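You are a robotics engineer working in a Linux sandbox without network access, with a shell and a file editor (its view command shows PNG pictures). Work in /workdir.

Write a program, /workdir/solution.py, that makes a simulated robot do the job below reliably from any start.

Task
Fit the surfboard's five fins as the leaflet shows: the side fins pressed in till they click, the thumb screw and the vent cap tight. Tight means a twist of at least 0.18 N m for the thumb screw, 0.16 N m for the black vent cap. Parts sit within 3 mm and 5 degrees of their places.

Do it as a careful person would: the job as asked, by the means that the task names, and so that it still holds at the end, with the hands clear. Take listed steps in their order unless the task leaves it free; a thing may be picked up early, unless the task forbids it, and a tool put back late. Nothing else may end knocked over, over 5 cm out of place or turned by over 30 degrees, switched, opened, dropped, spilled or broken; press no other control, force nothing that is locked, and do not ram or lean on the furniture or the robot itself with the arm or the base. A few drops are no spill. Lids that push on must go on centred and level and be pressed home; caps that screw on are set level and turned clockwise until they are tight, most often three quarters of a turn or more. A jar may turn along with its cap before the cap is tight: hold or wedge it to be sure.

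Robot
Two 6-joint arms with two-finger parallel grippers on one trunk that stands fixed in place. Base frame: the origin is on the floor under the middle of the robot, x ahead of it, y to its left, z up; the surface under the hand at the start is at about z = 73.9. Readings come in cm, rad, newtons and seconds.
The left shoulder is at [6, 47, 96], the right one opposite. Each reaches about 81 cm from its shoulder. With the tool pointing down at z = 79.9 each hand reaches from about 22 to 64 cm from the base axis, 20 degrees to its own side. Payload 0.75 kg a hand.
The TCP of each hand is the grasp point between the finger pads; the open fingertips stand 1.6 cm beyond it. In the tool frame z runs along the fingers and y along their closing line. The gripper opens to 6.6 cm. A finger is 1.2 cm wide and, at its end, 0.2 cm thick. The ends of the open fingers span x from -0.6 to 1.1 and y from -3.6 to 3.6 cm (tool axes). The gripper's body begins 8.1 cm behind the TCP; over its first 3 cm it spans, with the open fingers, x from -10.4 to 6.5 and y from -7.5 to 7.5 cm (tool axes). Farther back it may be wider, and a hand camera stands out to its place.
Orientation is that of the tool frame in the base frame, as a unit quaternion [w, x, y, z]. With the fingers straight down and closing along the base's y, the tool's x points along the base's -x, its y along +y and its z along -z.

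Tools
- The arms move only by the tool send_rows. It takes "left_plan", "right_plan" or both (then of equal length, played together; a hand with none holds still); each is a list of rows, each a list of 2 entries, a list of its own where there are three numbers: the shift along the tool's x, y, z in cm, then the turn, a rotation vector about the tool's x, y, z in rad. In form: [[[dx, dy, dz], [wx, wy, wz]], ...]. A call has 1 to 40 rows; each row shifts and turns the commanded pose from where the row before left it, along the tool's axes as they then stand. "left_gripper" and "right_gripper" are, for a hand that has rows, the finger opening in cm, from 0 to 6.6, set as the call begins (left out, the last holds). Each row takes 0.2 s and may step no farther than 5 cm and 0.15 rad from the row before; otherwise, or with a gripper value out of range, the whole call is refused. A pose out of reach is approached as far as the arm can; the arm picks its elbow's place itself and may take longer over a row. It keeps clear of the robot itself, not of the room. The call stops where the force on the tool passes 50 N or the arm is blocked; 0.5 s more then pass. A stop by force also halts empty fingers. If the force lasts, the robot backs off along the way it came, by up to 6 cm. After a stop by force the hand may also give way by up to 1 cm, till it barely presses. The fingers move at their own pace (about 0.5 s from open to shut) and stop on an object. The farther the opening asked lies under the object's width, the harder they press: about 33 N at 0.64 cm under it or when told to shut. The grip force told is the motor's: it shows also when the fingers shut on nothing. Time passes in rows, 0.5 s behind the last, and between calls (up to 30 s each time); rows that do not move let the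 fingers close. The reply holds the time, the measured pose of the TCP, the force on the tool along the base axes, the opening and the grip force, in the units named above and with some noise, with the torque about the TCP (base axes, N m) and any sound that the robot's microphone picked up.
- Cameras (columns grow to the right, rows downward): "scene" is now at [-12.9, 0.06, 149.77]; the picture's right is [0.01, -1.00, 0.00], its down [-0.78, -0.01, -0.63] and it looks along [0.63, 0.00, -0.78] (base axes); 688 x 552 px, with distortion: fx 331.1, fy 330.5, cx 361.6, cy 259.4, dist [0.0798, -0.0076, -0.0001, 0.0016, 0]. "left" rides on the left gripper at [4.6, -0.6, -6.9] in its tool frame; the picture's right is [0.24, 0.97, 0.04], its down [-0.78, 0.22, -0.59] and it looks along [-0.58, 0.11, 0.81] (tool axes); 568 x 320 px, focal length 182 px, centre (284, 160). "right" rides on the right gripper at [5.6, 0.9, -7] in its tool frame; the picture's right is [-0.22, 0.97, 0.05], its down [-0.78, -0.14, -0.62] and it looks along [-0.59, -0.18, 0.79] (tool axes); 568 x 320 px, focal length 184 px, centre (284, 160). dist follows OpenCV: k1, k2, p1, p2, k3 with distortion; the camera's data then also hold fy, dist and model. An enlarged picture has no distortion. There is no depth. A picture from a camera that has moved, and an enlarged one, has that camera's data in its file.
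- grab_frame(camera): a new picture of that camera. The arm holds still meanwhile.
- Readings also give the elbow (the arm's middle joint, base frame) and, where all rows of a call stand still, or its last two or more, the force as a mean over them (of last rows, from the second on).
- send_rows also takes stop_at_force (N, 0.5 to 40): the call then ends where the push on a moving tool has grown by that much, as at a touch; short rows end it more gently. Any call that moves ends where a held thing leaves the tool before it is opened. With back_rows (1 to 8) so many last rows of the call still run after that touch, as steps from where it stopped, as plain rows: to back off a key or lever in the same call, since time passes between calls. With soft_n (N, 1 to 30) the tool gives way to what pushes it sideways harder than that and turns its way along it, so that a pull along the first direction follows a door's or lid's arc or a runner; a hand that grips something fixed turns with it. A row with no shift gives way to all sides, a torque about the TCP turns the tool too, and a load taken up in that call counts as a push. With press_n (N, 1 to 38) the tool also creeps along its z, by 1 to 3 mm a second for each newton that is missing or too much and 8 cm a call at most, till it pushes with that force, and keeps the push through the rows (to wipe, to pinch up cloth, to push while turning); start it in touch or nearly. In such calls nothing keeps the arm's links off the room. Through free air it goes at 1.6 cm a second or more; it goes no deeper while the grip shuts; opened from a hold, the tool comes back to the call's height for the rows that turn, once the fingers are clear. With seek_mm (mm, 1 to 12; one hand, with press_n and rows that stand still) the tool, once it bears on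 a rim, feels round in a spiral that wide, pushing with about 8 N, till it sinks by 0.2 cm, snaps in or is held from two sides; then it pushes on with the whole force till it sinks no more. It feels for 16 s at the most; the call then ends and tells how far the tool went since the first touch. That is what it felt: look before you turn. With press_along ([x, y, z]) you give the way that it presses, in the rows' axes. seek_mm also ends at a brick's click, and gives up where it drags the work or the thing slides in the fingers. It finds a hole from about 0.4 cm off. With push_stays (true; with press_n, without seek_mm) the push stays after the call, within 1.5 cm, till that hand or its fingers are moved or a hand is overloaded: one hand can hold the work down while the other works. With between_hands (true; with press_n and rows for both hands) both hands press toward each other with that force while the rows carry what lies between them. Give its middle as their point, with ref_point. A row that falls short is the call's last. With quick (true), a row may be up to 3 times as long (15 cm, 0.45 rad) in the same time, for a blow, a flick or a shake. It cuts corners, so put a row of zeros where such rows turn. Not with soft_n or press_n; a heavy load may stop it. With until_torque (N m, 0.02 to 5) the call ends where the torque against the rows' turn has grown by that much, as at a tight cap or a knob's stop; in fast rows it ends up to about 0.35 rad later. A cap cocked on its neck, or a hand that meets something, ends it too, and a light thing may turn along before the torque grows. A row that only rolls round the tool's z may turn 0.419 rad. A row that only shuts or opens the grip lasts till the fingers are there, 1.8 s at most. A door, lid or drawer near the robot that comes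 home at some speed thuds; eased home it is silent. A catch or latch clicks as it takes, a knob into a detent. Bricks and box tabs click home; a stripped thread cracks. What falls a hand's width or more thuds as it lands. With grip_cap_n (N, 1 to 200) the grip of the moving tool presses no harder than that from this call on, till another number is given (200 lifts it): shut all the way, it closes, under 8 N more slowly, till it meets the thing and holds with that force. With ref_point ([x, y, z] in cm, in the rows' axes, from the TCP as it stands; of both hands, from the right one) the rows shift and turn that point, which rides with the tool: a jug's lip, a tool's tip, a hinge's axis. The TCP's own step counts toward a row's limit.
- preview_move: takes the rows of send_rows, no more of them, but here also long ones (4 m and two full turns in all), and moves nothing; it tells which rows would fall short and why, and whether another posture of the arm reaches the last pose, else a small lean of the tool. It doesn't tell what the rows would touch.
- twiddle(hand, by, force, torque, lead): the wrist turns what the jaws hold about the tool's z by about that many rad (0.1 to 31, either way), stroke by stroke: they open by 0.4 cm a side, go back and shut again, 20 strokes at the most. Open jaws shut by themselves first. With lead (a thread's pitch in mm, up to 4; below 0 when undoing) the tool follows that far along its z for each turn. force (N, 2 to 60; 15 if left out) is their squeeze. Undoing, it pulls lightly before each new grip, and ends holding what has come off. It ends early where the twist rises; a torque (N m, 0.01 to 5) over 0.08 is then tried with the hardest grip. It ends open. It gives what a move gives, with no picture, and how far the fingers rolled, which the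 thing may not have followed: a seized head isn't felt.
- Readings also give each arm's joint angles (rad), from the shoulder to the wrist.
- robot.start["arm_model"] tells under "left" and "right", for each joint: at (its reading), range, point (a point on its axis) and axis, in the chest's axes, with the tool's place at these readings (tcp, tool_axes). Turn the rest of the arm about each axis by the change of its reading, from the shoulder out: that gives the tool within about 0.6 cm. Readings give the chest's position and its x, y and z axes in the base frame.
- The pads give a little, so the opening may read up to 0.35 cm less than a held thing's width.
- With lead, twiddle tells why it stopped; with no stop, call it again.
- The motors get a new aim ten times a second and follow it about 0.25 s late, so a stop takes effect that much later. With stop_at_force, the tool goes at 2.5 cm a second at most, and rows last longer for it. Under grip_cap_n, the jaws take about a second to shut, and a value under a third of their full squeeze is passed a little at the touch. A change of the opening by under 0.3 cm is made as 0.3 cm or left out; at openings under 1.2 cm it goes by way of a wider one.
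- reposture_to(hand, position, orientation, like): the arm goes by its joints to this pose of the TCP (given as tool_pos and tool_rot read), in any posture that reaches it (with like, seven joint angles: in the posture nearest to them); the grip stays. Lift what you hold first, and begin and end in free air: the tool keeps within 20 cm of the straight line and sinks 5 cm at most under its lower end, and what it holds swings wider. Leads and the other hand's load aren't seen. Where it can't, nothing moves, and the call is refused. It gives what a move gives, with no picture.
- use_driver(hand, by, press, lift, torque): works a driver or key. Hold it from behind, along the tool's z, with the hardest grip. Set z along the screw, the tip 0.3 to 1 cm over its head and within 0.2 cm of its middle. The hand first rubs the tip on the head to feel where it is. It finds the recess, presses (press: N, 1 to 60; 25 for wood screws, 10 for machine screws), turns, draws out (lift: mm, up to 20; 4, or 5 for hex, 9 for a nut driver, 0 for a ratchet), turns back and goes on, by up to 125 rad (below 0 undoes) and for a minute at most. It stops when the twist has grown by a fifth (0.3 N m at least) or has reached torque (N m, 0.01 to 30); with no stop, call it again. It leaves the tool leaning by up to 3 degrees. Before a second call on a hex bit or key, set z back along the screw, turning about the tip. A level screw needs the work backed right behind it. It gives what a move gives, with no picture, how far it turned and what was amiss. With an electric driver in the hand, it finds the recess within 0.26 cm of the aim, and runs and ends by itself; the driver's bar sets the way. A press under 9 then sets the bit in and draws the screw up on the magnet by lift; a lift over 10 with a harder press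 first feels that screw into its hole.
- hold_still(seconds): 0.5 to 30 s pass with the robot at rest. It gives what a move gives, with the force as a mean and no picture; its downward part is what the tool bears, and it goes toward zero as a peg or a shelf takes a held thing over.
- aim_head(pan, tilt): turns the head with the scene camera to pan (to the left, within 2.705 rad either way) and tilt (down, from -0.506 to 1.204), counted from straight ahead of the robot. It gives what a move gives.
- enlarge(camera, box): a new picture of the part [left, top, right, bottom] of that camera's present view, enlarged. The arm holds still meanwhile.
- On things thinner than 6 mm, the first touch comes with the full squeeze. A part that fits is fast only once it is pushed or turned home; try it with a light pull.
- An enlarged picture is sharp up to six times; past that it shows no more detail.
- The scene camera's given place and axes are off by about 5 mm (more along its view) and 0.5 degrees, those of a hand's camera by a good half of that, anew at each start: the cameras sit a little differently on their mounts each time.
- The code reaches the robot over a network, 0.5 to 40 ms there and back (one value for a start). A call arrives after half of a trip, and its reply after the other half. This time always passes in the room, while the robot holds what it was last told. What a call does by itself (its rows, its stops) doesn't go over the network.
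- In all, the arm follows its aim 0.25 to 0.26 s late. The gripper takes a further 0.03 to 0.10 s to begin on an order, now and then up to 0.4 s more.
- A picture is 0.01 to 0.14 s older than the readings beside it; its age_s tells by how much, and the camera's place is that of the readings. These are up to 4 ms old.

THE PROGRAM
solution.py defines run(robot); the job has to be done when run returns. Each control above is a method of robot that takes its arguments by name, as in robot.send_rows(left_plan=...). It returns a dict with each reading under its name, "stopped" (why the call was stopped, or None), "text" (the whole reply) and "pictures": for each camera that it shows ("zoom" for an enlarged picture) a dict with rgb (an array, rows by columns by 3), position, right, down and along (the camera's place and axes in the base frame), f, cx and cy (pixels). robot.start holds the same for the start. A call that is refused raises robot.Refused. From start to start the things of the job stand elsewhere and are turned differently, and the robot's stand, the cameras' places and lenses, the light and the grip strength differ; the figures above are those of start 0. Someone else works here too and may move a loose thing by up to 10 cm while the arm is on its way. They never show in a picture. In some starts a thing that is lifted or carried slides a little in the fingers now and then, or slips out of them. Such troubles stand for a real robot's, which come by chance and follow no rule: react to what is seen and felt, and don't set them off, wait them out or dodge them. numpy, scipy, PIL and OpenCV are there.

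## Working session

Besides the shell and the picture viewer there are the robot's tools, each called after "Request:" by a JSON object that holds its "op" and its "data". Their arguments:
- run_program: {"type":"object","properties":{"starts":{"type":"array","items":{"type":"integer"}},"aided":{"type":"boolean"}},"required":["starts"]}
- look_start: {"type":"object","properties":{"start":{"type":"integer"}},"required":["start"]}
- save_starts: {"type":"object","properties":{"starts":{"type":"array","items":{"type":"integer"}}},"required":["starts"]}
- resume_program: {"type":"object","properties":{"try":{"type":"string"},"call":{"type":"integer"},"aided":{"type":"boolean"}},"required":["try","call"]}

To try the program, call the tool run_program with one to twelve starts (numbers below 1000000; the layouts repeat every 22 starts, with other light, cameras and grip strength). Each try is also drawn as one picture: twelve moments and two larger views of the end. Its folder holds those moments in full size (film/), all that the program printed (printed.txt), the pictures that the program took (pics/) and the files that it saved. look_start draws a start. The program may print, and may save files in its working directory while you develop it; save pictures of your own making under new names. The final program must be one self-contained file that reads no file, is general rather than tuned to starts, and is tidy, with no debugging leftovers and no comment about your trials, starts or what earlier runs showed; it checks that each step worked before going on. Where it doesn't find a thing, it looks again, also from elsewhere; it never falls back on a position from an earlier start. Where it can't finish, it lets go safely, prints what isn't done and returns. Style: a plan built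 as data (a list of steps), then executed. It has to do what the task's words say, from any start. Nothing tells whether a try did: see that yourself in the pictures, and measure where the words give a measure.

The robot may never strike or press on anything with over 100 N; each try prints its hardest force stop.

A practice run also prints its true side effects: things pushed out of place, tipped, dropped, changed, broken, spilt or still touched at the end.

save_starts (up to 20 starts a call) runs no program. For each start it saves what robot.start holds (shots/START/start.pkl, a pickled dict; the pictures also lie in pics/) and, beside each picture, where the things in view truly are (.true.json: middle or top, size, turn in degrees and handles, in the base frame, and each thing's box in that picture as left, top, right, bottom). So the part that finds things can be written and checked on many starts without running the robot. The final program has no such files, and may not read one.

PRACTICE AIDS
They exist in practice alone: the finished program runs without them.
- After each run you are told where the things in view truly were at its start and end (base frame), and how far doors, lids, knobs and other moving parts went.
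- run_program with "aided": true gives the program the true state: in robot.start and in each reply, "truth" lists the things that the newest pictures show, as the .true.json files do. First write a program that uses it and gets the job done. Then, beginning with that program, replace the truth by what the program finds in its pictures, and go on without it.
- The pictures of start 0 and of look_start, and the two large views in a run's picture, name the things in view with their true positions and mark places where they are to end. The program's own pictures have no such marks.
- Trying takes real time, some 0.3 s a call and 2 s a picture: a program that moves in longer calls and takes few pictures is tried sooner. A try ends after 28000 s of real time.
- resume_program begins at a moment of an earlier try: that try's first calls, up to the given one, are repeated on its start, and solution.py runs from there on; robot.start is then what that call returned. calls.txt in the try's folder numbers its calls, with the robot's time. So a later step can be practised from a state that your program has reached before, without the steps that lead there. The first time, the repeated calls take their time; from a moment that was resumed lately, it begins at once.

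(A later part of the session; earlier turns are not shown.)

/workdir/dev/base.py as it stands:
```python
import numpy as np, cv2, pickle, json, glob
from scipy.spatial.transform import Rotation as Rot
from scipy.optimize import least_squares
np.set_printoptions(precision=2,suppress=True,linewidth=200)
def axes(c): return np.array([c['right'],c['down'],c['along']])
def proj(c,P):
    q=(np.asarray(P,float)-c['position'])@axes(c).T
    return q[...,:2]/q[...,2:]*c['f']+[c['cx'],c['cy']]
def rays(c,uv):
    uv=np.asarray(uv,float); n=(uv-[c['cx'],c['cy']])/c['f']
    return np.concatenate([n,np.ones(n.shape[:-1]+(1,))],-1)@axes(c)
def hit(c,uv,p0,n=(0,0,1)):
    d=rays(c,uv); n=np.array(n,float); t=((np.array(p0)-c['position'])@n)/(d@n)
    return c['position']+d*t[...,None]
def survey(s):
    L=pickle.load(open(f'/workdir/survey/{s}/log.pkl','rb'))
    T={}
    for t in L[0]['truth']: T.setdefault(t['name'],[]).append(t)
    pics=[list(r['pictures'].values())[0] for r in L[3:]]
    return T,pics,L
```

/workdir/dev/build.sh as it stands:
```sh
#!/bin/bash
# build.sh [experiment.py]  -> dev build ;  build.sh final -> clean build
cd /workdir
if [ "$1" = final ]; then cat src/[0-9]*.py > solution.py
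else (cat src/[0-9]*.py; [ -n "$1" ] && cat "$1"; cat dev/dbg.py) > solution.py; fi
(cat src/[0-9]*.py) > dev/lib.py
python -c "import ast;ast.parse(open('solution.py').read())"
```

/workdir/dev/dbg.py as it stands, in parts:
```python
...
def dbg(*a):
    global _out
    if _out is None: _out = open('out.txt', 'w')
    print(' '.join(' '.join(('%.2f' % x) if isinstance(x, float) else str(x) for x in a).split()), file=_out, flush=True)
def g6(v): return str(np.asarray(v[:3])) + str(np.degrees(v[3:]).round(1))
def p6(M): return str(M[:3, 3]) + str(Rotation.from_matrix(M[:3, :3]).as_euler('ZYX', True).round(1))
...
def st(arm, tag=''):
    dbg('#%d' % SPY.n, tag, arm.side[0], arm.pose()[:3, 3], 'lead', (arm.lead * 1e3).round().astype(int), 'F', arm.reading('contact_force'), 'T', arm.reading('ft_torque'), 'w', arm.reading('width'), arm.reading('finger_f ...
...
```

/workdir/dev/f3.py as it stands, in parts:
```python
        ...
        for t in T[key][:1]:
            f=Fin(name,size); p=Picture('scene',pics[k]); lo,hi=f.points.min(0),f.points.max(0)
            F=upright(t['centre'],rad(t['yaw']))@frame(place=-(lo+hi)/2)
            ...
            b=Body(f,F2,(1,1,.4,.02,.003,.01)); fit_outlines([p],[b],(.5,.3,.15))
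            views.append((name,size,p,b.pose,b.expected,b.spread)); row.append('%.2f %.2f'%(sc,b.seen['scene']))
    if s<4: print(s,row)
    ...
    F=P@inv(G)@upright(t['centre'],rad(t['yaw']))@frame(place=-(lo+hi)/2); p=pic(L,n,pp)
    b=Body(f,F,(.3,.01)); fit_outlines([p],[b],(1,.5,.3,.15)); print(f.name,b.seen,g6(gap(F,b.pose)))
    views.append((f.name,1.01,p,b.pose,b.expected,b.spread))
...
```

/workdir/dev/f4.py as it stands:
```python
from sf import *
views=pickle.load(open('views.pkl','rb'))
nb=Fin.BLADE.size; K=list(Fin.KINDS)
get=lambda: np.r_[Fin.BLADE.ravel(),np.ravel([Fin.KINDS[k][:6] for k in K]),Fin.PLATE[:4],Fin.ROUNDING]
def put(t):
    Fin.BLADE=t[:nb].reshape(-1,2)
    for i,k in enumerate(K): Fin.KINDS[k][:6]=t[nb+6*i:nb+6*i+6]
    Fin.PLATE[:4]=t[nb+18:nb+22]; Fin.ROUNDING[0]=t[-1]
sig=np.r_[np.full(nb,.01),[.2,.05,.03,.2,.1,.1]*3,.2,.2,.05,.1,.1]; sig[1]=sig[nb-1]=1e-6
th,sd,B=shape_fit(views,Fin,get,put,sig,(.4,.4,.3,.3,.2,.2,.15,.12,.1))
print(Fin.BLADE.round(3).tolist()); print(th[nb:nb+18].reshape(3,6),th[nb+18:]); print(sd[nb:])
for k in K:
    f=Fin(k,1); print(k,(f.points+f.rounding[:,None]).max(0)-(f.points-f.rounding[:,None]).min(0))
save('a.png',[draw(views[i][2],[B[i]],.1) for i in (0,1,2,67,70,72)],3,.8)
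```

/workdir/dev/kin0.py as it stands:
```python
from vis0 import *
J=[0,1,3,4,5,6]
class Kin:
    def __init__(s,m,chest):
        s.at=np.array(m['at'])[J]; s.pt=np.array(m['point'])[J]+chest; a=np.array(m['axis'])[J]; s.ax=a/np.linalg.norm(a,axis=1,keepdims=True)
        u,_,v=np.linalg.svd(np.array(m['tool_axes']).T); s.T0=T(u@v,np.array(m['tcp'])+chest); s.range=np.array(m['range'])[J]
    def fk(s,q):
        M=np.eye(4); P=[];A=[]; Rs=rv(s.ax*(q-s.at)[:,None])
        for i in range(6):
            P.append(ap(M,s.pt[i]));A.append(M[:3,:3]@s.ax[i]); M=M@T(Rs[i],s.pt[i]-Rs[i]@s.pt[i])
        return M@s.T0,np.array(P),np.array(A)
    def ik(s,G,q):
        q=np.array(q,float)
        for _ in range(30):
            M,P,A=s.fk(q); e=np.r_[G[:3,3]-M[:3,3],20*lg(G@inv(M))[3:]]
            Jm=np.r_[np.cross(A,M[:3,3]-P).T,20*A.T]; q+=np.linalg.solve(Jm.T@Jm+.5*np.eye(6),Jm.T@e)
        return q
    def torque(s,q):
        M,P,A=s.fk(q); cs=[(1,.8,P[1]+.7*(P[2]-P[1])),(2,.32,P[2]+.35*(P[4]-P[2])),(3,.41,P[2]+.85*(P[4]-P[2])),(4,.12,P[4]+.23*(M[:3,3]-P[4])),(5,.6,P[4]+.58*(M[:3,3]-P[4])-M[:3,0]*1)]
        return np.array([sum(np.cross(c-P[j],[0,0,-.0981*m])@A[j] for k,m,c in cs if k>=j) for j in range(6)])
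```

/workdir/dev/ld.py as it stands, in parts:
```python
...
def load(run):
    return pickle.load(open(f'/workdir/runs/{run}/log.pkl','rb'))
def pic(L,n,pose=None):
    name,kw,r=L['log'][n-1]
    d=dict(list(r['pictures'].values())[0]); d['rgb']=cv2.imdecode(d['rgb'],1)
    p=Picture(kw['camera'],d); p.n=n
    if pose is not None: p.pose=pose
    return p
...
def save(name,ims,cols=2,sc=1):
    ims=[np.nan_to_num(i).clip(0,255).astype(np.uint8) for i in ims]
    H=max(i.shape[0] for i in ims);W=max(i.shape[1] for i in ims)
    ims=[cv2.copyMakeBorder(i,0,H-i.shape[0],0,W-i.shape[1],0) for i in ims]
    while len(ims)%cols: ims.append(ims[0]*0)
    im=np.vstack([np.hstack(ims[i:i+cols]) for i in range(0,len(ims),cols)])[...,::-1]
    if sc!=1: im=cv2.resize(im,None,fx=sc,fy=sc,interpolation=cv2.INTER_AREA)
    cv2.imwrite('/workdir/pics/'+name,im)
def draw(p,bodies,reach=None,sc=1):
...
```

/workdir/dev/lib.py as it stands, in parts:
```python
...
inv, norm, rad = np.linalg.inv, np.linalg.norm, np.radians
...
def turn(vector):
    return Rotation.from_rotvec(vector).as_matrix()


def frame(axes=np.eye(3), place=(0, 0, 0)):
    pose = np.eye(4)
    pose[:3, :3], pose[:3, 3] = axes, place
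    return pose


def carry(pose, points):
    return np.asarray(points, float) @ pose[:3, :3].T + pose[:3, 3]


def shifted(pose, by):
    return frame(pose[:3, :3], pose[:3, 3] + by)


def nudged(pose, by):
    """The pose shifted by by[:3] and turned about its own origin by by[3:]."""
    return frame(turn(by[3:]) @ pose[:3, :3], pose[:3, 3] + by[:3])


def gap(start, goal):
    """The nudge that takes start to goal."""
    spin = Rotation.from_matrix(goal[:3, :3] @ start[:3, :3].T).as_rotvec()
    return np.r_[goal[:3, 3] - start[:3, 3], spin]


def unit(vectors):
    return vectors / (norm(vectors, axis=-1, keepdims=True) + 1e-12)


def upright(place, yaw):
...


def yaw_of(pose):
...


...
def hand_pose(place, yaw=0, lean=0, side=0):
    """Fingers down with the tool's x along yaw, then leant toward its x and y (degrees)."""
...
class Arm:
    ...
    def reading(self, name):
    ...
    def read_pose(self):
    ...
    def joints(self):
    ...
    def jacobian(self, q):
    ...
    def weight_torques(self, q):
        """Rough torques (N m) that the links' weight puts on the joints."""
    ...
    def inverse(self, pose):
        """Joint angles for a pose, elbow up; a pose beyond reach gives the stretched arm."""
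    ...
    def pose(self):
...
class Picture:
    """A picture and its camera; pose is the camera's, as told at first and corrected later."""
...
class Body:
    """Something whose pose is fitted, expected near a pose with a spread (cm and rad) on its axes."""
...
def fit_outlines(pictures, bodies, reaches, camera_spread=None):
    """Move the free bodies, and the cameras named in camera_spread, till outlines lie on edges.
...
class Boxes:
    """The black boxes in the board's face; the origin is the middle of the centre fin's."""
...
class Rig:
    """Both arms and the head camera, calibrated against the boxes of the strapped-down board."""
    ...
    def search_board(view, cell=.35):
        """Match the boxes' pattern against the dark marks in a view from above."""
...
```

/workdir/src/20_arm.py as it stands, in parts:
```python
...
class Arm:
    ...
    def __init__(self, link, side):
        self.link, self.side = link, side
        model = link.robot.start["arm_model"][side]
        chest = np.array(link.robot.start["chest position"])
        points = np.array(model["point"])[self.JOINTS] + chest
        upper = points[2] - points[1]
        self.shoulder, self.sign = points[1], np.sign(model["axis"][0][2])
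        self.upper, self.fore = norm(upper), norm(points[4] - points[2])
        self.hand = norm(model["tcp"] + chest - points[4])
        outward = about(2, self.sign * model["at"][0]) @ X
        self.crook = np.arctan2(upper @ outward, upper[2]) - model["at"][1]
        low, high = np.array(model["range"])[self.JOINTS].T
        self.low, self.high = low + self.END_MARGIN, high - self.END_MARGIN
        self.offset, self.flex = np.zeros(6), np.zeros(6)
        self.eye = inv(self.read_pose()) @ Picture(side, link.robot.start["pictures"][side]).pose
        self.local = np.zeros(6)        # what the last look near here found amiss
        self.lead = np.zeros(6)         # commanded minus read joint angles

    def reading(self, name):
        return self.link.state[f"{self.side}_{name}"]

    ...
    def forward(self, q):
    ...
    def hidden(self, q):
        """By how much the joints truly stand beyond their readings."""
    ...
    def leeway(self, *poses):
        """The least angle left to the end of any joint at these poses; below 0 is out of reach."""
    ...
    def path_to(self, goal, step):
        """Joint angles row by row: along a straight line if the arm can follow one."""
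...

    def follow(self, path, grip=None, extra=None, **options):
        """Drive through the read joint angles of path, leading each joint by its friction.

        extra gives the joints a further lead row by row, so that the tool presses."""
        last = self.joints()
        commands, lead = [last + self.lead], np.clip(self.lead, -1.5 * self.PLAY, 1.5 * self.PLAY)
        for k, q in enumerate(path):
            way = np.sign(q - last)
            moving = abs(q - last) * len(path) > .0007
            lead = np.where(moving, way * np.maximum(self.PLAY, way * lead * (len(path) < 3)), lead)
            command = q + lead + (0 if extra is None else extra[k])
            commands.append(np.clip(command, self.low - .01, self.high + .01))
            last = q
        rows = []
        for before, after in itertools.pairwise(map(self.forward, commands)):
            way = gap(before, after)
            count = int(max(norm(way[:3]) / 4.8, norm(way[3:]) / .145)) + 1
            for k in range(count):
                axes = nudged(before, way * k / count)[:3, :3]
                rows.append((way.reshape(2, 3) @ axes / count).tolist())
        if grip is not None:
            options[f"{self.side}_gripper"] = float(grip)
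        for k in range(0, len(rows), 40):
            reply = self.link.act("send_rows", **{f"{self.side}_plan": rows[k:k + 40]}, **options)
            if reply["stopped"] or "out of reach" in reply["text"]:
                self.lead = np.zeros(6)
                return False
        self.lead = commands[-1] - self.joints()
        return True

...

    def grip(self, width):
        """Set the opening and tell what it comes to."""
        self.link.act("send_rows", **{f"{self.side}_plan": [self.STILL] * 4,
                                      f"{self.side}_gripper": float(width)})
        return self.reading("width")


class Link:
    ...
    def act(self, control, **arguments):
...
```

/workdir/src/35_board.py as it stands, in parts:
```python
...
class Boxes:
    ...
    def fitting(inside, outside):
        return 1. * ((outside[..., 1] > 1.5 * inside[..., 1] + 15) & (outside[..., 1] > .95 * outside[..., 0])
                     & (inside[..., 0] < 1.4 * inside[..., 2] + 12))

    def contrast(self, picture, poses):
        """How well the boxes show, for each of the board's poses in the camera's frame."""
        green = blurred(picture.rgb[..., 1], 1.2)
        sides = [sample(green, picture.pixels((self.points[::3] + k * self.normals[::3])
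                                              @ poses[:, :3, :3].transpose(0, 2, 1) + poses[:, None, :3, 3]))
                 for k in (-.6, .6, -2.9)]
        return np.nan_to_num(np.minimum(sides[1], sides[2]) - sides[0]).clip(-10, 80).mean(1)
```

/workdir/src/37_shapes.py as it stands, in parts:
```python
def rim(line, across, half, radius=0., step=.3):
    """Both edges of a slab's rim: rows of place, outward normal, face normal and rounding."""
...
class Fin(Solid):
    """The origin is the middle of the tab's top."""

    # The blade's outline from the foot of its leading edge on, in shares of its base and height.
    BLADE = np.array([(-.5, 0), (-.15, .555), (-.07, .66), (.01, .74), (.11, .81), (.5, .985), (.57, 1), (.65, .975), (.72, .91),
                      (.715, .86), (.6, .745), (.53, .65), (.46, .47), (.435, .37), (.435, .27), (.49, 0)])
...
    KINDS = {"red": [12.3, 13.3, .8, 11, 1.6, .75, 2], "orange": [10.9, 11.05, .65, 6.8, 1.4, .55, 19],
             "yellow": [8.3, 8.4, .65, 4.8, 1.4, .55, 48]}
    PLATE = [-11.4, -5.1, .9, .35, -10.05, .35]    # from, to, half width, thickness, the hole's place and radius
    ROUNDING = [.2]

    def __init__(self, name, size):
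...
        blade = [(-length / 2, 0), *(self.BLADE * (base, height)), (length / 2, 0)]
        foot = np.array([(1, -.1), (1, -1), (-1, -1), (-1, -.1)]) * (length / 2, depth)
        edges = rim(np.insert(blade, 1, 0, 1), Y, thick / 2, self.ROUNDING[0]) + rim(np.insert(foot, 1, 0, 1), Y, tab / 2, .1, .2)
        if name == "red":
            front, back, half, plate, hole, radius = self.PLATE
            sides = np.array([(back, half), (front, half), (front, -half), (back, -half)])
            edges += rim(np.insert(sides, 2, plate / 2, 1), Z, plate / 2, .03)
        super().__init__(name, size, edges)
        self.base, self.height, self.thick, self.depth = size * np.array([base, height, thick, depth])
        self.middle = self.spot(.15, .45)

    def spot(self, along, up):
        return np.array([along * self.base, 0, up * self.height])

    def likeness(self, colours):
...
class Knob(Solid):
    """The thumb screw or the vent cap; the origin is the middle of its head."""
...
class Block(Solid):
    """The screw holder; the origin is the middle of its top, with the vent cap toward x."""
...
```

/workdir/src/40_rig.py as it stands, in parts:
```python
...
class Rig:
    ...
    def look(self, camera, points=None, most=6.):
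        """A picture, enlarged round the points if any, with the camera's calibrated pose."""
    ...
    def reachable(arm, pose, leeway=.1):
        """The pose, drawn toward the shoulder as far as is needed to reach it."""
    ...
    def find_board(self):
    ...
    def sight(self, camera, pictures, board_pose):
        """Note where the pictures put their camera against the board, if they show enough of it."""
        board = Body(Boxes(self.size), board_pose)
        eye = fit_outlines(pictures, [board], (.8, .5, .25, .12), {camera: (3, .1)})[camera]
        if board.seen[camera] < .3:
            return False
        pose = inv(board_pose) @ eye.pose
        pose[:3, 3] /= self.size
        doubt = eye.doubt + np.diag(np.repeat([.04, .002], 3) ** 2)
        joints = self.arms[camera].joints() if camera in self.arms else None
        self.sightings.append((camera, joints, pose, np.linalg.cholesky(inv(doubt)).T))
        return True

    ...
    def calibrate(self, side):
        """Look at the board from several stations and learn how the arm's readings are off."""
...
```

View /workdir/pics/a.png

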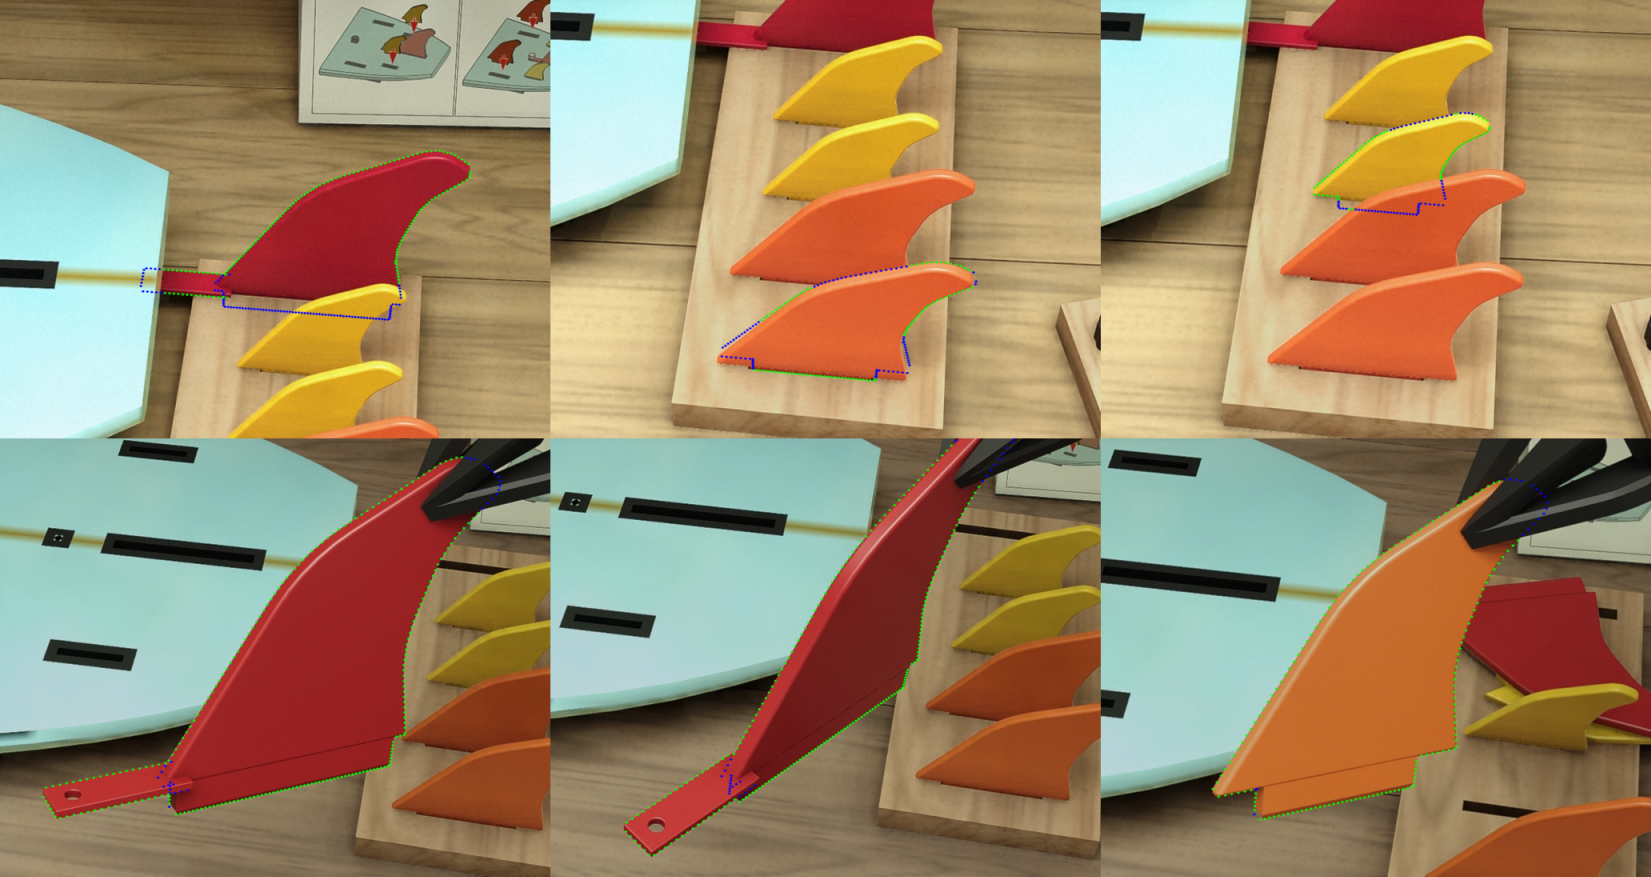

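```bash
cd /workdir && python - <<'E'
p='src/37_shapes.py'; s=open(p).read()
a=s.index('    # The blade\'s outline'); b=s.index('        if name == "red":')
s=s[:a]+'''    # The blade's outline from the foot of its leading edge on, in shares of its base and height.
    BLADE = np.array([(-.491, 0), (-.128, .56), (-.065, .646), (.018, .726), (.113, .791), (.51, .988),
                      (.574, 1.001), (.649, .986), (.736, .927), (.735, .882), (.581, .742), (.523, .658),
                      (.454, .462), (.436, .376), (.436, .278), (.488, 0)])
    # Base, height, thickness, the tab's length, depth and thickness, and the hue.
    KINDS = {"red": [12.63, 13.33, .79, 11.07, 1.58, .65, 2], "orange": [10.89, 11.06, .645, 6.8, 1.4, .45, 19],
             "yellow": [8.24, 8.4, .645, 4.8, 1.4, .45, 48]}
    PLATE = [-11, -5.1, .89, .38, -10.05, .35]    # from, to, half width, thickness, the hole's place and radius
    ROUNDING = [.19]

    def __init__(self, name, size, seated=False):
        base, height, thick, length, depth, tab, self.hue = self.KINDS[name]
        end = 0 if seated else length / 2
        edges = rim(np.insert([(-end, 0), *(self.BLADE * (base, height)), (end, 0)], 1, 0, 1), Y, thick / 2, self.ROUNDING[0])
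        if not seated:
            foot = np.array([(1, 0, -.1), (1, 0, -1), (-1, 0, -1), (-1, 0, -.1)]) * (length / 2, 0, depth)
            edges += rim(foot, Y, tab / 2, .1, .2)
'''+s[b:]
open(p,'w').write(s)
E
dev/build.sh dev/e1.py; cd dev; sed -i "s/f=Fin(name,size); p=Picture('scene',pics\[k\]); lo,hi=f.points.min(0),f.points.max(0)/f=Fin(name,size); p=Picture('scene',pics[k]); lo,hi=f.points.min(0),f.points.max(0); f=Fin(name,size,True)/; s/views.append((name,size,p/views.append((name+'!',size,p/; s/; print(f.name,b.seen,g6(gap(F,b.pose)))//" f3.py; python f3.py; sed -i "s/shape_fit(views,Fin,/shape_fit(views,lambda n,s:Fin(n.strip('!'),s,'!' in n),/; s/(.4,.4,.3,.3,.2,.2,.15,.12,.1)/(.3,.3,.2,.2,.15,.12)/" f4.py; python f4.py
```

```text
0 ['0.65 0.69', '0.51 0.78', '0.44 0.41']
1 ['0.83 0.78', '0.72 0.83', '0.62 0.73']
2 ['0.73 0.76', '0.45 0.83', '0.54 0.62']
3 ['0.57 0.78', '0.49 0.80', '0.35 0.44']
0.3 [0.3 0.7]
0.3 [0.259 0.709]
0.2 [0.227 0.732]
0.2 [0.226 0.736]
0.15 [0.208 0.745]
0.12 [0.194 0.745]
[[-0.492, -0.0], [-0.123, 0.568], [-0.065, 0.647], [0.017, 0.728], [0.112, 0.793], [0.514, 0.994], [0.578, 1.006], [0.649, 0.992], [0.735, 0.935], [0.734, 0.894], [0.578, 0.752], [0.522, 0.668], [0.451, 0.465], [0.436, 0.379], [0.438, 0.29], [0.492, 0.0]]
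[[12.637 13.389  0.818 11.007  1.397  0.718]
 [10.985 11.108  0.63   7.023  1.409  0.449]
 [ 8.25   8.43   0.634  4.8    1.4    0.45 ]] [-10.894  -5.1     0.786   0.621   0.139]
[0.062 0.034 0.015 0.023 0.025 0.031 0.054 0.031 0.013 0.023 0.021 0.029 0.042 0.033 0.016 0.2   0.1   0.1   0.015 0.2   0.007 0.015 0.014]
red [20.185  1.572 14.855]
orange [13.485  0.63  12.573]
yellow [10.126  0.634  9.868]
```

```bash
cd /workdir && sed -i 's/.645, 6.8, 1.4/.645, 6.9, 1.4/; s/.645, 4.8, 1.4/.645, 4.9, 1.4/' src/37_shapes.py && dev/build.sh dev/e1.py && cd dev && cat > show.py <<'E'
from ld import *
import sys
# show.py run cols scale fit-indices...   (no indices: list the fits)
L=load(sys.argv[1]); F=L['fits']
def shape(b):
    if b[0]=='Boxes': return Boxes(b[2])
    if b[0]=='Block': return Block(b[2])
    if b[0]=='Knob': return Knob(b[1],b[2])
    return Fin(b[1].strip('!'),b[2],'!' in b[1])
if __name__=='__main__':
  if len(sys.argv)<4:
    lo,hi=map(int,sys.argv[2].split('-')) if len(sys.argv)>2 else (0,9999)
    for i,f in enumerate(F):
        if lo<=f['n']<=hi: print(i,'#%d'%f['n'],[p[1][0] for p in f['pics']],[(b[1] or b[0],{k[0]:round(float(v),2) for k,v in b[6].items()}) for b in f['bodies']])
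  else:
    ims=[]
    for a in sys.argv[4:]:
        if a[0]=='#': p=pic(L,int(a[1:])); im=p.rgb.astype(np.uint8); cv2.putText(im,a,(3,16),0,.6,(255,0,255),2); ims.append(im); continue
        first=a.endswith('s'); i=int(a.rstrip('s')); f=F[i]
        for n,cam,before,after in f['pics']:
            im=draw(pic(L,n,before if first else after),[Body(shape(b),b[3] if first else b[4]) for b in f['bodies']],f['reaches'][0 if first else -1]); cv2.putText(im,'%s #%d'%(a,n),(3,16),0,.6,(255,0,255),2); ims.append(im)
    save('a.png',ims,int(sys.argv[2]),float(sys.argv[3]))
E
python show.py 009_start3 | tr '\n' ' '; python show.py 009_start3 4 .65 4 8 10 12 13 15
```

```text
0 #5 ['s'] [('Boxes', {'s': 0.97})] 1 #5 ['s'] [('Boxes', {'s': 0.97})] 2 #8 ['l', 'l'] [('Boxes', {'l': 0.89})] 3 #11 ['l', 'l'] [('Boxes', {'l': 0.71})] 4 #14 ['l', 'l'] [('Boxes', {'l': 0.7})] 5 #17 ['l', 'l'] [('Boxes', {'l': 0.92})] 6 #20 ['l', 'l'] [('Boxes', {'l': 0.71})] 7 #23 ['l', 'l'] [('Boxes', {'l': 0.63})] 8 #26 ['l', 'l'] [('Boxes', {'l': 0.67})] 9 #29 ['l', 'l'] [('Boxes', {'l': 0.73})] 10 #32 ['l', 'l'] [('Boxes', {'l': 0.57})] 11 #37 ['r', 'r'] [('Boxes', {'r': 0.53})] 12 #40 ['r', 'r'] [('Boxes', {'r': 0.83})] 13 #43 ['r', 'r'] [('Boxes', {'r': 0.4})] 14 #46 ['r', 'r'] [('Boxes', {'r': 0.8})] 15 #49 ['r', 'r'] [('Boxes', {'r': 0.82})] 16 #52 ['r', 'r'] [('Boxes', {'r': 0.86})] 17 #55 ['r', 'r'] [('Boxes', {'r': 0.8})] 
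```

View /workdir/pics/a.png

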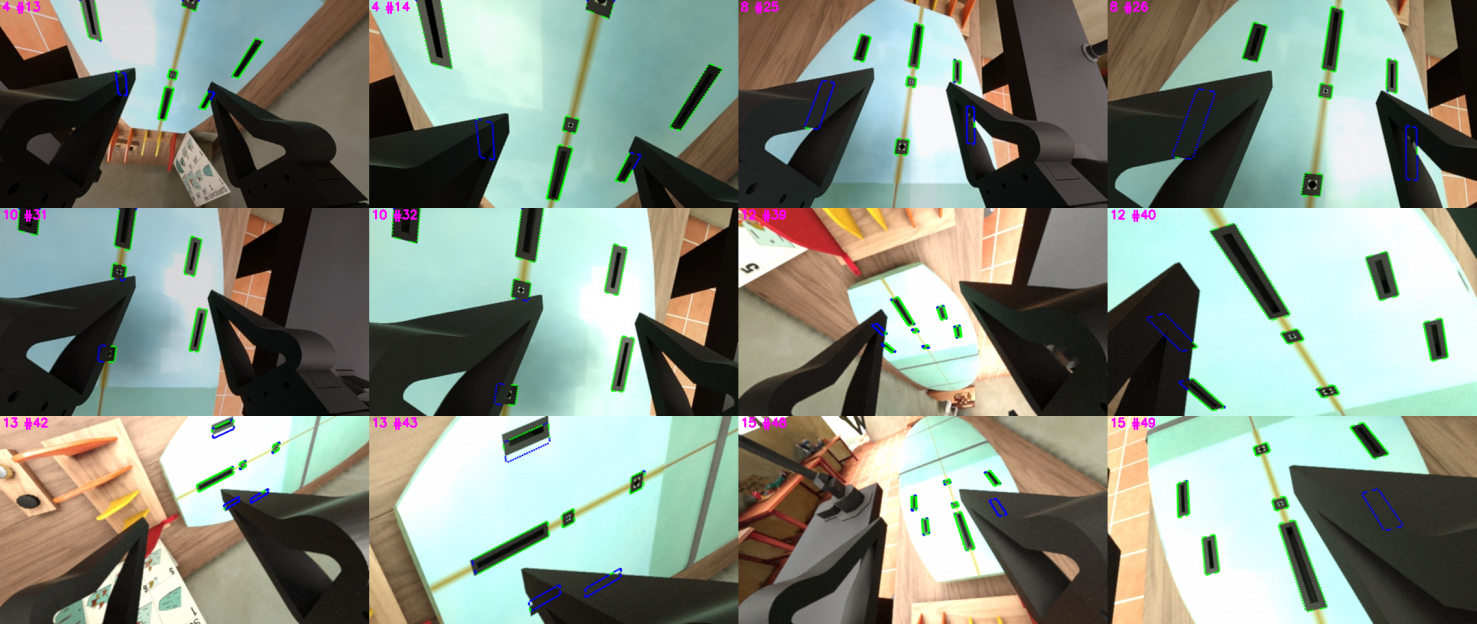

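```bash
cd /workdir/dev && cat > t3.py <<'E'
from ld import *
import base
out={}
for s in range(22):
    T,pics,L=base.survey(s); size=max(T['fin holder'][0]['size'])/30; bench=T['fin holder'][0]['foot_top_z'][0]
    _,B=Rig.search_board(Picture('scene',pics[0]))
    p=Picture('scene',pics[6]); b=Body(Boxes(size*.995),B,(4,4,4,.02,.02,.1)); fit_outlines([p],[b],(1,1,.7,.4,.2))
    e=p.pose[:3,3]; R=turn(np.cross(b.pose[:3,2],Z)); lev=e+R@(b.pose[:3,3]-e)
    d=b.pose[:3,3]-e; h=bench+9.1*size-e[2]; xy=unit(d[:2])*np.sqrt(d@d-h*h)
    B=upright(e+np.r_[xy,h],yaw_of(b.pose)); far=carry(B,np.array([-17.57,15.05,0])*size); out[s]=(B,size,bench,T)
    print(s,round(size,2),'H %.1f %.1f'%((b.pose[2,3]-bench)/size,(lev[2]-bench)/size),B[:3,3].round(1),'plane dist front %.1f rear %.1f'%((far-[6,47,0])@B[:3,1],(far-[6,47,0])@B[:3,1]-3.8*size),'along %.1f'%((far-[6,47,0])@B[:3,0]))
pickle.dump(out,open('layouts.pkl','wb'))
E
python t3.py
```

```text
0 0.94 H 8.1 8.4 [49.6 23.  82.4] plane dist front 56.6 rear 53.1 along 9.3
1 0.94 H 9.1 8.8 [48.6 21.6 82. ] plane dist front 55.5 rear 51.9 along 10.9
2 0.95 H 9.1 8.6 [50.2 18.8 82.8] plane dist front 58.1 rear 54.5 along 12.3
3 1.01 H 9.1 8.6 [53.  15.8 82.9] plane dist front 63.8 rear 59.9 along 11.0
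4 1.02 H 10.2 9.3 [50.3 14.3 82.4] plane dist front 61.0 rear 57.1 along 12.9
5 0.96 H 8.2 8.4 [50.1 19.5 82.2] plane dist front 56.2 rear 52.6 along 14.1
6 1.06 H 8.2 8.0 [52.6 16.1 84.6] plane dist front 61.8 rear 57.8 along 13.3
7 1.0 H 9.2 9.3 [50.6 14.9 83.3] plane dist front 59.7 rear 55.9 along 14.6
8 1.03 H 9.7 9.2 [50.2 17.6 83.2] plane dist front 61.9 rear 58.0 along 7.8
9 0.99 H 9.2 9.0 [49.  19.8 82.8] plane dist front 54.6 rear 50.9 along 14.5
10 1.04 H 8.3 8.4 [53.1 18.1 83. ] plane dist front 62.3 rear 58.4 along 11.4
11 0.97 H 9.8 9.3 [52.7 17.4 82.3] plane dist front 62.0 rear 58.3 along 11.4
12 0.95 H 9.0 9.4 [46.7 26.5 81.7] plane dist front 53.6 rear 50.0 along 6.5
13 0.93 H 8.5 8.5 [51.2 14.  81.8] plane dist front 56.2 rear 52.6 along 20.4
14 0.97 H 8.4 8.7 [50.5 15.9 83.8] plane dist front 59.2 rear 55.5 along 13.9
15 0.97 H 9.1 9.2 [55.  16.7 82.9] plane dist front 65.1 rear 61.5 along 10.7
16 0.96 H 9.0 8.9 [50.8 16.1 83.4] plane dist front 59.3 rear 55.6 along 14.0
17 0.98 H 8.8 8.6 [52.4 17.3 83.7] plane dist front 61.6 rear 57.8 along 11.8
18 1.07 H 9.0 8.7 [48.2 22.6 83.2] plane dist front 55.0 rear 51.0 along 10.6
19 0.98 H 8.2 8.9 [51.9 20.6 83.7] plane dist front 59.4 rear 55.7 along 11.2
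20 0.92 H 8.5 8.3 [52.  13.9 81.5] plane dist front 62.2 rear 58.7 along 13.5
21 0.96 H 8.3 8.6 [51.8 20.2 82.6] plane dist front 61.8 rear 58.1 along 7.1
```

```bash
cd /workdir/dev && cat > k1.py <<'E'
from ld import *
import sys
L=load(sys.argv[1])
class R: start=L['start']
r=Rig(R)
for s,a in r.arms.items():
    r.link.state=dict(L['start']); C=a.read_pose(); D=[];Tq=[];W=[]
    for name,kw,rep in L['log']:
        if name!='send_rows': continue
        r.link.state.update(rep)
        if s+'_plan' in kw:
            for d,w in kw[s+'_plan']: C=C@frame(turn(w),d)
            q=a.joints(); J=a.jacobian(q); D.append(a.inverse(C)-q); Tq.append(-J.T@np.r_[np.array(a.reading('contact_force'))/100,a.reading('ft_torque')]); W.append(a.weight_torques(q))
    D,Tq,W=map(np.array,(D,Tq,W))
    for j in range(6):
        A=np.c_[D[:,j],W[:,j],np.ones(len(D))]; c=np.linalg.lstsq(A,Tq[:,j],rcond=1e-6)[0]
        print(s,j,c,'res %.3f'%np.std(A@c-Tq[:,j]),'lead pct',np.percentile(D[:,j]*1e3,[0,10,50,90,100]).round(1))
print(np.array(L['start']['arm_model']['left']['range']))
E
python k1.py 009_start3
```

```text
left 0 [ 5.711  0.    -0.162] res 0.500 lead pct [-3.6 -2.7  3.4 10.7 18.3]
left 1 [-1.439 -0.048 -0.141] res 0.385 lead pct [-29.8 -28.   -9.9   6.3   9.8]
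left 2 [93.074 -0.707  2.79 ] res 0.963 lead pct [-19.6 -17.9  -8.9   6.8  17.4]
left 3 [ 0.382 -0.748 -0.135] res 0.121 lead pct [-24.7 -22.7 -14.4  -9.2  -3.9]
left 4 [-19.419   3.909   0.001] res 0.848 lead pct [-11.   -6.3  -0.6   6.9  12. ]
left 5 [-2.299  1.371  0.021] res 0.022 lead pct [-1.7  2.4  9.  15.3 17.8]
right 0 [46.499  0.    -0.126] res 0.761 lead pct [-5.4 -1.7  2.4  7.4 45.7]
right 1 [81.211  0.284 -1.486] res 1.272 lead pct [-44.6 -25.2  -0.3  12.   29.8]
right 2 [84.996 -0.16   0.806] res 1.024 lead pct [-27.1 -17.8  -1.5  11.5  27.3]
right 3 [19.354 -0.37  -0.062] res 0.371 lead pct [-29.3 -14.6  -3.9  10.6  25.8]
right 4 [ 3.777  0.051 -0.002] res 0.860 lead pct [-18.7 -13.1  -3.5   3.3   8.4]
right 5 [ 1.784 -0.143 -0.016] res 0.035 lead pct [-34.8 -10.7   1.3  13.2  21.3]
[[-3.054  3.054]
 [-1.815  1.222]
 [ 0.     0.   ]
 [ 0.035  3.107]
 [-3.054  3.054]
 [-1.833  2.199]
 [-3.054  3.054]]
```

```bash
cd /workdir/dev && cat > k1.py <<'E'
from ld import *
import sys
L=load(sys.argv[1])
class R: start=L['start']
r=Rig(R)
s=sys.argv[2]; a=r.arms[s]; lo,hi=map(int,sys.argv[3].split('-'))
r.link.state=dict(L['start']); C=a.read_pose()
for i,(name,kw,rep) in enumerate(L['log']):
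    if name!='send_rows': continue
    r.link.state.update(rep)
    if s+'_plan' in kw:
        for d,w in kw[s+'_plan']: C=C@frame(turn(w),d)
        q=a.joints(); J=a.jacobian(q); D=a.inverse(C)-q; Tq=-J.T@np.r_[np.array(a.reading('contact_force'))/100,a.reading('ft_torque')]
        if lo<=i+1<=hi: print(i+1,len(kw[s+'_plan']),(D*1e3).round().astype(int),Tq.round(2))
E
python k1.py 009_start3 left 1-35; python k1.py 009_start3 right 160-170; cat fr1.py
```

```text
1 17 [ 18   6 -20 -17   7  15] [-0.33 -0.45 -1.29 -0.33 -0.33 -0.01]
6 12 [  4  10  -8 -12  -2   5] [-0.17 -0.6  -1.79 -0.11 -1.03  0.05]
9 11 [  1   6 -10 -14   1   3] [-0.18 -0.29 -1.5  -0.23 -1.14  0.01]
12 9 [  3 -28  17 -10 -11   2] [-0.56  0.24  1.79 -0.14  1.37 -0.01]
15 18 [  3 -21   3  -9  -5  15] [ 0.63 -0.04  1.52 -0.05  1.09  0.05]
18 11 [  4   5  -9 -11   0   6] [-0.31 -0.54 -1.64  0.05 -1.1   0.02]
21 9 [  7 -26   7 -18  -6   8] [ 0.21 -0.52  0.92 -0.06  0.97 -0.03]
24 9 [-4  1 -8 -4 -1 -2] [-1.31 -0.39 -1.47  0.36 -0.95  0.02]
27 7 [  9 -30 -14 -25  -6  18] [-0.2  -1.09 -0.73  0.06 -0.17 -0.04]
30 7 [ -3 -13 -10 -17  12  10] [ 0.65 -0.36  1.17 -0.09  1.03 -0.  ]
33 6 [  0 -14 -18 -15   4  13] [-0.12 -1.08 -0.97  0.23 -0.04  0.01]
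34 18 [ 11  -6  -6 -23   2  10] [ 0.05  0.14  1.19  0.04  0.53 -0.01]
162 11 [  1 -18  14   8 -16  -1] [ 0.17 -0.56  0.99 -0.25  0.69 -0.01]
163 6 [  6   5   5   3 -13   3] [ 0.01  0.35  0.47 -0.13 -0.04 -0.02]
164 2 [  4 -17 -13  -9  -5   9] [-0.02 -1.56 -1.1   0.28  0.13 -0.06]
165 2 [ -2 -19 -11  -1  -1   4] [ 0.25 -1.75 -1.06  0.33  0.43 -0.  ]
166 1 [  1 -18   2   0  -3   6] [ 0.64 -1.26  0.62 -0.09  0.94  0.02]
167 1 [  6   6  -8   2 -11   2] [-0.52 -0.13 -1.33  0.33 -0.59 -0.04]
168 10 [  6  30  15 -16 -19 -11] [ 0.78  8.01  4.01 -1.21 -1.63 -0.1 ]
169 4 [ 3  2 10 -5 -7  7] [ 0.25  1.19  0.96 -0.26 -0.15  0.02]
170 7 [  2 -18   4  -9  -2  12] [ 0.38 -1.    0.51 -0.11  0.77  0.02]
from kin0 import *
for s in (0,6,13):
    L=pickle.load(open(f'../runs/007_start{s}/log.pkl','rb'))
    K=Kin(L[0][1]['arm_model']['left'],np.array(L[0][1]['chest position'])); last=None; A=[]
    for i,e in enumerate(L):
        if e[0]!='go': continue
        if e[5]=='reach': break
        q0=np.array(e[1]['left_joint angles'])[J]; q=K.ik(toolT(e[1],'left'),q0); qc=K.ik(T(e[4],e[3]),q0)
        if last is not None:
            A.append([q-last,qc-q,q-q0])
            if s==6 and (e[5]=='step' or len(A)<40): print(e[5],((q-last)*1e3).round().astype(int),((qc-q)*1e3).round().astype(int))
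        last=q
    A=np.array(A)*1e3
    for j in range(6):
        up=A[:,0,j]>20;dn=A[:,0,j]<-20
        print(s,j,'up %.1f+-%.1f down %.1f+-%.1f'%(A[up,1,j].mean(),A[up,1,j].std(),A[dn,1,j].mean(),A[dn,1,j].std()),'ik-read %.1f+-%.1f'%(A[:,2,j].mean(),A[:,2,j].std()))
```

```bash
cd /workdir && python - <<'E'
p='src/20_arm.py'; s=open(p).read()
a=s.index('    def follow('); b=s.index('    def grip(')
s=s[:a]+'''    def drive(self, commands, grip=None, **options):
        """Send rows that take the commanded joint angles through commands; tell whether all ran."""
        commands = [self.joints() + self.lead, *np.clip(commands, self.low - .01, self.high + .01)]
        rows = []
        for before, after in itertools.pairwise(map(self.forward, commands)):
            way = gap(before, after)
            count = int(max(norm(way[:3]) / 4.8, norm(way[3:]) / .145)) + 1
            for k in range(count):
                axes = nudged(before, way * k / count)[:3, :3]
                rows.append((way.reshape(2, 3) @ axes / count).tolist())
        if grip is not None:
            options[f"{self.side}_gripper"] = float(grip)
        for k in range(0, len(rows), 40):
            reply = self.link.act("send_rows", **{f"{self.side}_plan": rows[k:k + 40]}, **options)
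            if reply["stopped"] or "out of reach" in reply["text"]:
                self.lead = np.zeros(6)
                return False
        self.lead = commands[-1] - self.joints()
        return True

    def follow(self, path, grip=None, free=True):
        """Take the read joint angles through path, leading each joint by what its friction needs.

        In free air a joint that has moved is taken to lead by just that, whatever was reckoned."""
        first = self.joints()
        lead, commands = self.lead, []
        for before, q in itertools.pairwise([first, *path]):
            way = np.sign(q - before) * (abs(q - before) * len(path) > .0004)
            lead = np.where(way, way * np.clip(way * lead, self.play, 2 * self.play), lead)
            commands.append(q + lead)
        done = self.drive(commands, grip)
        moved = self.joints() - first
        slid = way * (done & free & (way * moved > .0005) & (abs(moved).max() < .04 * len(path)))
        turned_back = slid * self.slid < 0
        self.play = np.clip(self.play + .3 * turned_back * (slid * self.lead - self.play), self.PLAY / 4, self.PLAY * 3)
        self.slid = np.where(abs(moved) > .0005, slid, self.slid)
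        self.lead = np.where(slid, slid * self.play, self.lead)
        if abs(moved).max() > .1:
            self.lead = np.clip(self.lead, -self.play, self.play)
        return done

    def move(self, goal, step=3., grip=None, within=None):
        """Move through free air; with within (cm), correct till the tool is that close."""
        done = self.follow(self.path_to(goal, step), grip)
        for _ in range(5 if within else 0):
            miss = gap(self.pose(), goal)
            if max(norm(miss[:3]), 6 * norm(miss[3:])) < within:
                break
            done = self.move(goal, .5)
        return done

    def strain(self, force, point):
        """The further lead of the joints that makes the tool press with that force at the point."""
        q = self.joints()
        q += self.hidden(q)
        torque = np.cross(point - self.forward(q)[:3, 3], force)
        return self.jacobian(q).T @ np.r_[force, torque] / 100 / self.STIFFNESS

'''+s[b:]
s=s.replace("""    STILL = ""","""    STIFFNESS = np.array([230, 250, 230, 80, 100, 20])  # N m for each rad
    STILL = """)
s=s.replace("""minus read joint angles
""","""minus read joint angles
        self.play = self.PLAY           # as learnt so far
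        self.slid = np.zeros(6)         # the way in which each joint last moved slowly
""")
open(p,'w').write(s)

p='src/35_board.py'; s=open(p).read()
a=s.index('        return 1. * ((outside'); b=s.index('    def contrast')
s=s[:a]+'''        face = np.percentile(np.nan_to_num(outside[..., 1]), 85)
        return 1. * ((outside[..., 1] > np.maximum(1.4 * inside[..., 1] + 15, .55 * face))
                     & (outside[..., 1] > .95 * outside[..., 0]) & (inside[..., 0] < 1.4 * inside[..., 2] + 12))

'''+s[b:]
open(p,'w').write(s)
p='src/40_rig.py'; s=open(p).read()
s=s.replace("""        eye = fit_outlines(pictures, [board], (.8, .5, .25, .12), {camera: (3, .1)})[camera]
""","""        fit_outlines(pictures, [board], (1, .8, .5), {camera: (1, .05)})
        eye = fit_outlines(pictures, [board], (.4, .25, .12), {camera: (3, .1)})[camera]
""")
open(p,'w').write(s)
E
cat >> dev/dbg.py <<'E'
def show_cal(r,full=False):
    dbg('size',round(r.size,4)*100,'board',p6(r.board),'bench',r.bench,'head',r.errors[5:11])
    for s,a in r.arms.items(): dbg(s,'off',np.degrees(a.offset),'flex',np.degrees(a.flex),'eye',g6(gap(r.told_eyes[s],a.eye)))
    res=[]
    for camera,joints,pose,w in r.sightings:
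        arm=r.arms.get(camera); e=arm.forward(joints+arm.hidden(joints))@arm.eye if arm else r.head
        m=gap(e,r.board@frame(pose[:3,:3],pose[:3,3]*r.size)); res.append('%s%.1f'%(camera[0],norm(w@m)))
    dbg('res',*res)
E
cat > dev/e2.py <<'E'
def run(robot):
    r=Rig(robot); r.find_board(); r.calibrate('left'); r.calibrate('right'); show_cal(r)
    a=r.left; B=r.board[:3,3]; keep=[]
    def zoom(c,w): return r.look('scene',np.array(c)+w*np.r_[np.eye(3),-np.eye(3)])
    p=r.look('scene',np.array([[25,15,75],[65,-30,90],[25,-30,75]])); keep.append((p.n,p.pose))
    c=np.array([36,20,100.]); v=unit(c-r.head[:3,3]); z=unit(np.cross(v,Z)); u=np.cross(v,z)
    for R_,w in ((np.c_[u,v,z],0),(np.c_[-v,u,z],3)):
        P=frame(R_,c); dbg(a.leeway(P),np.linalg.det(R_)); a.move(r.reachable(a,P),grip=w); p=zoom(carry(a.pose(),[-2,0,-8]),13); keep.append((p.n,p.pose,a.pose(),a.reading('width')))
    a.move(hand_pose(B+[0,25,8],-90,35))
    for w in (0,.7,2.5,4,6.6):
        a.grip(w); p=r.look('left'); keep.append((p.n,p.pose,a.pose(),a.reading('width')))
    import pickle; pickle.dump((keep,r.size,r.board,r.head),open('keep.pkl','wb'))
    rng=np.random.default_rng(0); a.grip(0)
    for k in range(6):
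        G=nudged(hand_pose(B+[0,18,5],-90,35),rng.normal(size=6)*[.5,.5,.5,.01,.01,.01]); e=[]
        for i in range(4): a.move(G,.5); m=gap(a.pose(),G); e.append((m[:3]*100).round().astype(int))
        dbg('fine',*e,a.play*1e3)
    for t in (1,3,10): r.link.act('hold_still',seconds=t); dbg('creep',t,g6(gap(a.pose(),G)))
    for z in (3,2.5,2,1.7,1.4,1.1):
        a.follow(a.path_to(hand_pose(B+[5,18,z],-90,35),.4),free=z>2); st(a,'down %.1f'%z); dbg(a.pose()[:3,3]-B)
    c0=a.joints()+a.lead; P0=a.pose(); q0=a.joints(); tip=carry(P0,[-.5,0,1.6])
    for f in (5,10,20,30,0):
        a.drive([c0+a.strain(-f*Z,tip)]*2); st(a,'press %d'%f); dbg(g6(gap(P0,a.pose())),((a.joints()-q0)*1e3).round(1))
        p=r.look('left'); e=fit_outlines([p],[Body(Boxes(r.size),r.board)],(.6,.3,.15),{'left':(1,.05)})['left']; dbg('   seen',g6(gap(e.expected,e.pose)))
    a.move(shifted(P0,10*Z))
E
dev/build.sh dev/e2.py
```

```text
(no output)
```

Request:
{"op": "run_program", "data": {"starts": [15], "aided": true}}

```text
start 15: the program ran to its end; ended at 144 s after 118 calls; force stops 0; side effects: none; picture: runs/010_start15/film.png
truly, at the start (base frame, cm): red centre fin middle [62.3, -9.8, 82.3], turned -102.0 degrees; orange fin middle [38.6, -6.8, 81.3], turned -102.0 degrees; orange fin middle [44.3, -8.0, 81.3], turned -102.0 degrees; yellow fin middle [50.1, -9.0, 80.0], turned -102.0 degrees; yellow fin middle [55.7, -10.2, 80.0], turned -102.0 degrees; thumb screw middle [43.0, -26.0, 76.6], turned 43.0 degrees; black vent cap middle [48.3, -23.8, 76.6], turned -30.0 degrees; screw holder middle [45.7, -24.9, 75.3], turned -68.0 degrees; fin holder middle [50.3, -8.0, 75.4], turned -102.0 degrees
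truly, at the end (base frame, cm): red centre fin middle [62.3, -9.8, 82.3], turned -102.0 degrees; orange fin middle [38.6, -6.8, 81.3], turned -102.0 degrees; orange fin middle [44.3, -8.0, 81.3], turned -102.0 degrees; yellow fin middle [50.1, -9.0, 80.0], turned -102.0 degrees; yellow fin middle [55.7, -10.2, 80.0], turned -102.0 degrees; thumb screw middle [43.0, -26.0, 76.6], turned 43.0 degrees; black vent cap middle [48.3, -23.8, 76.6], turned -30.0 degrees; screw holder middle [45.7, -24.9, 75.3], turned -68.0 degrees
```

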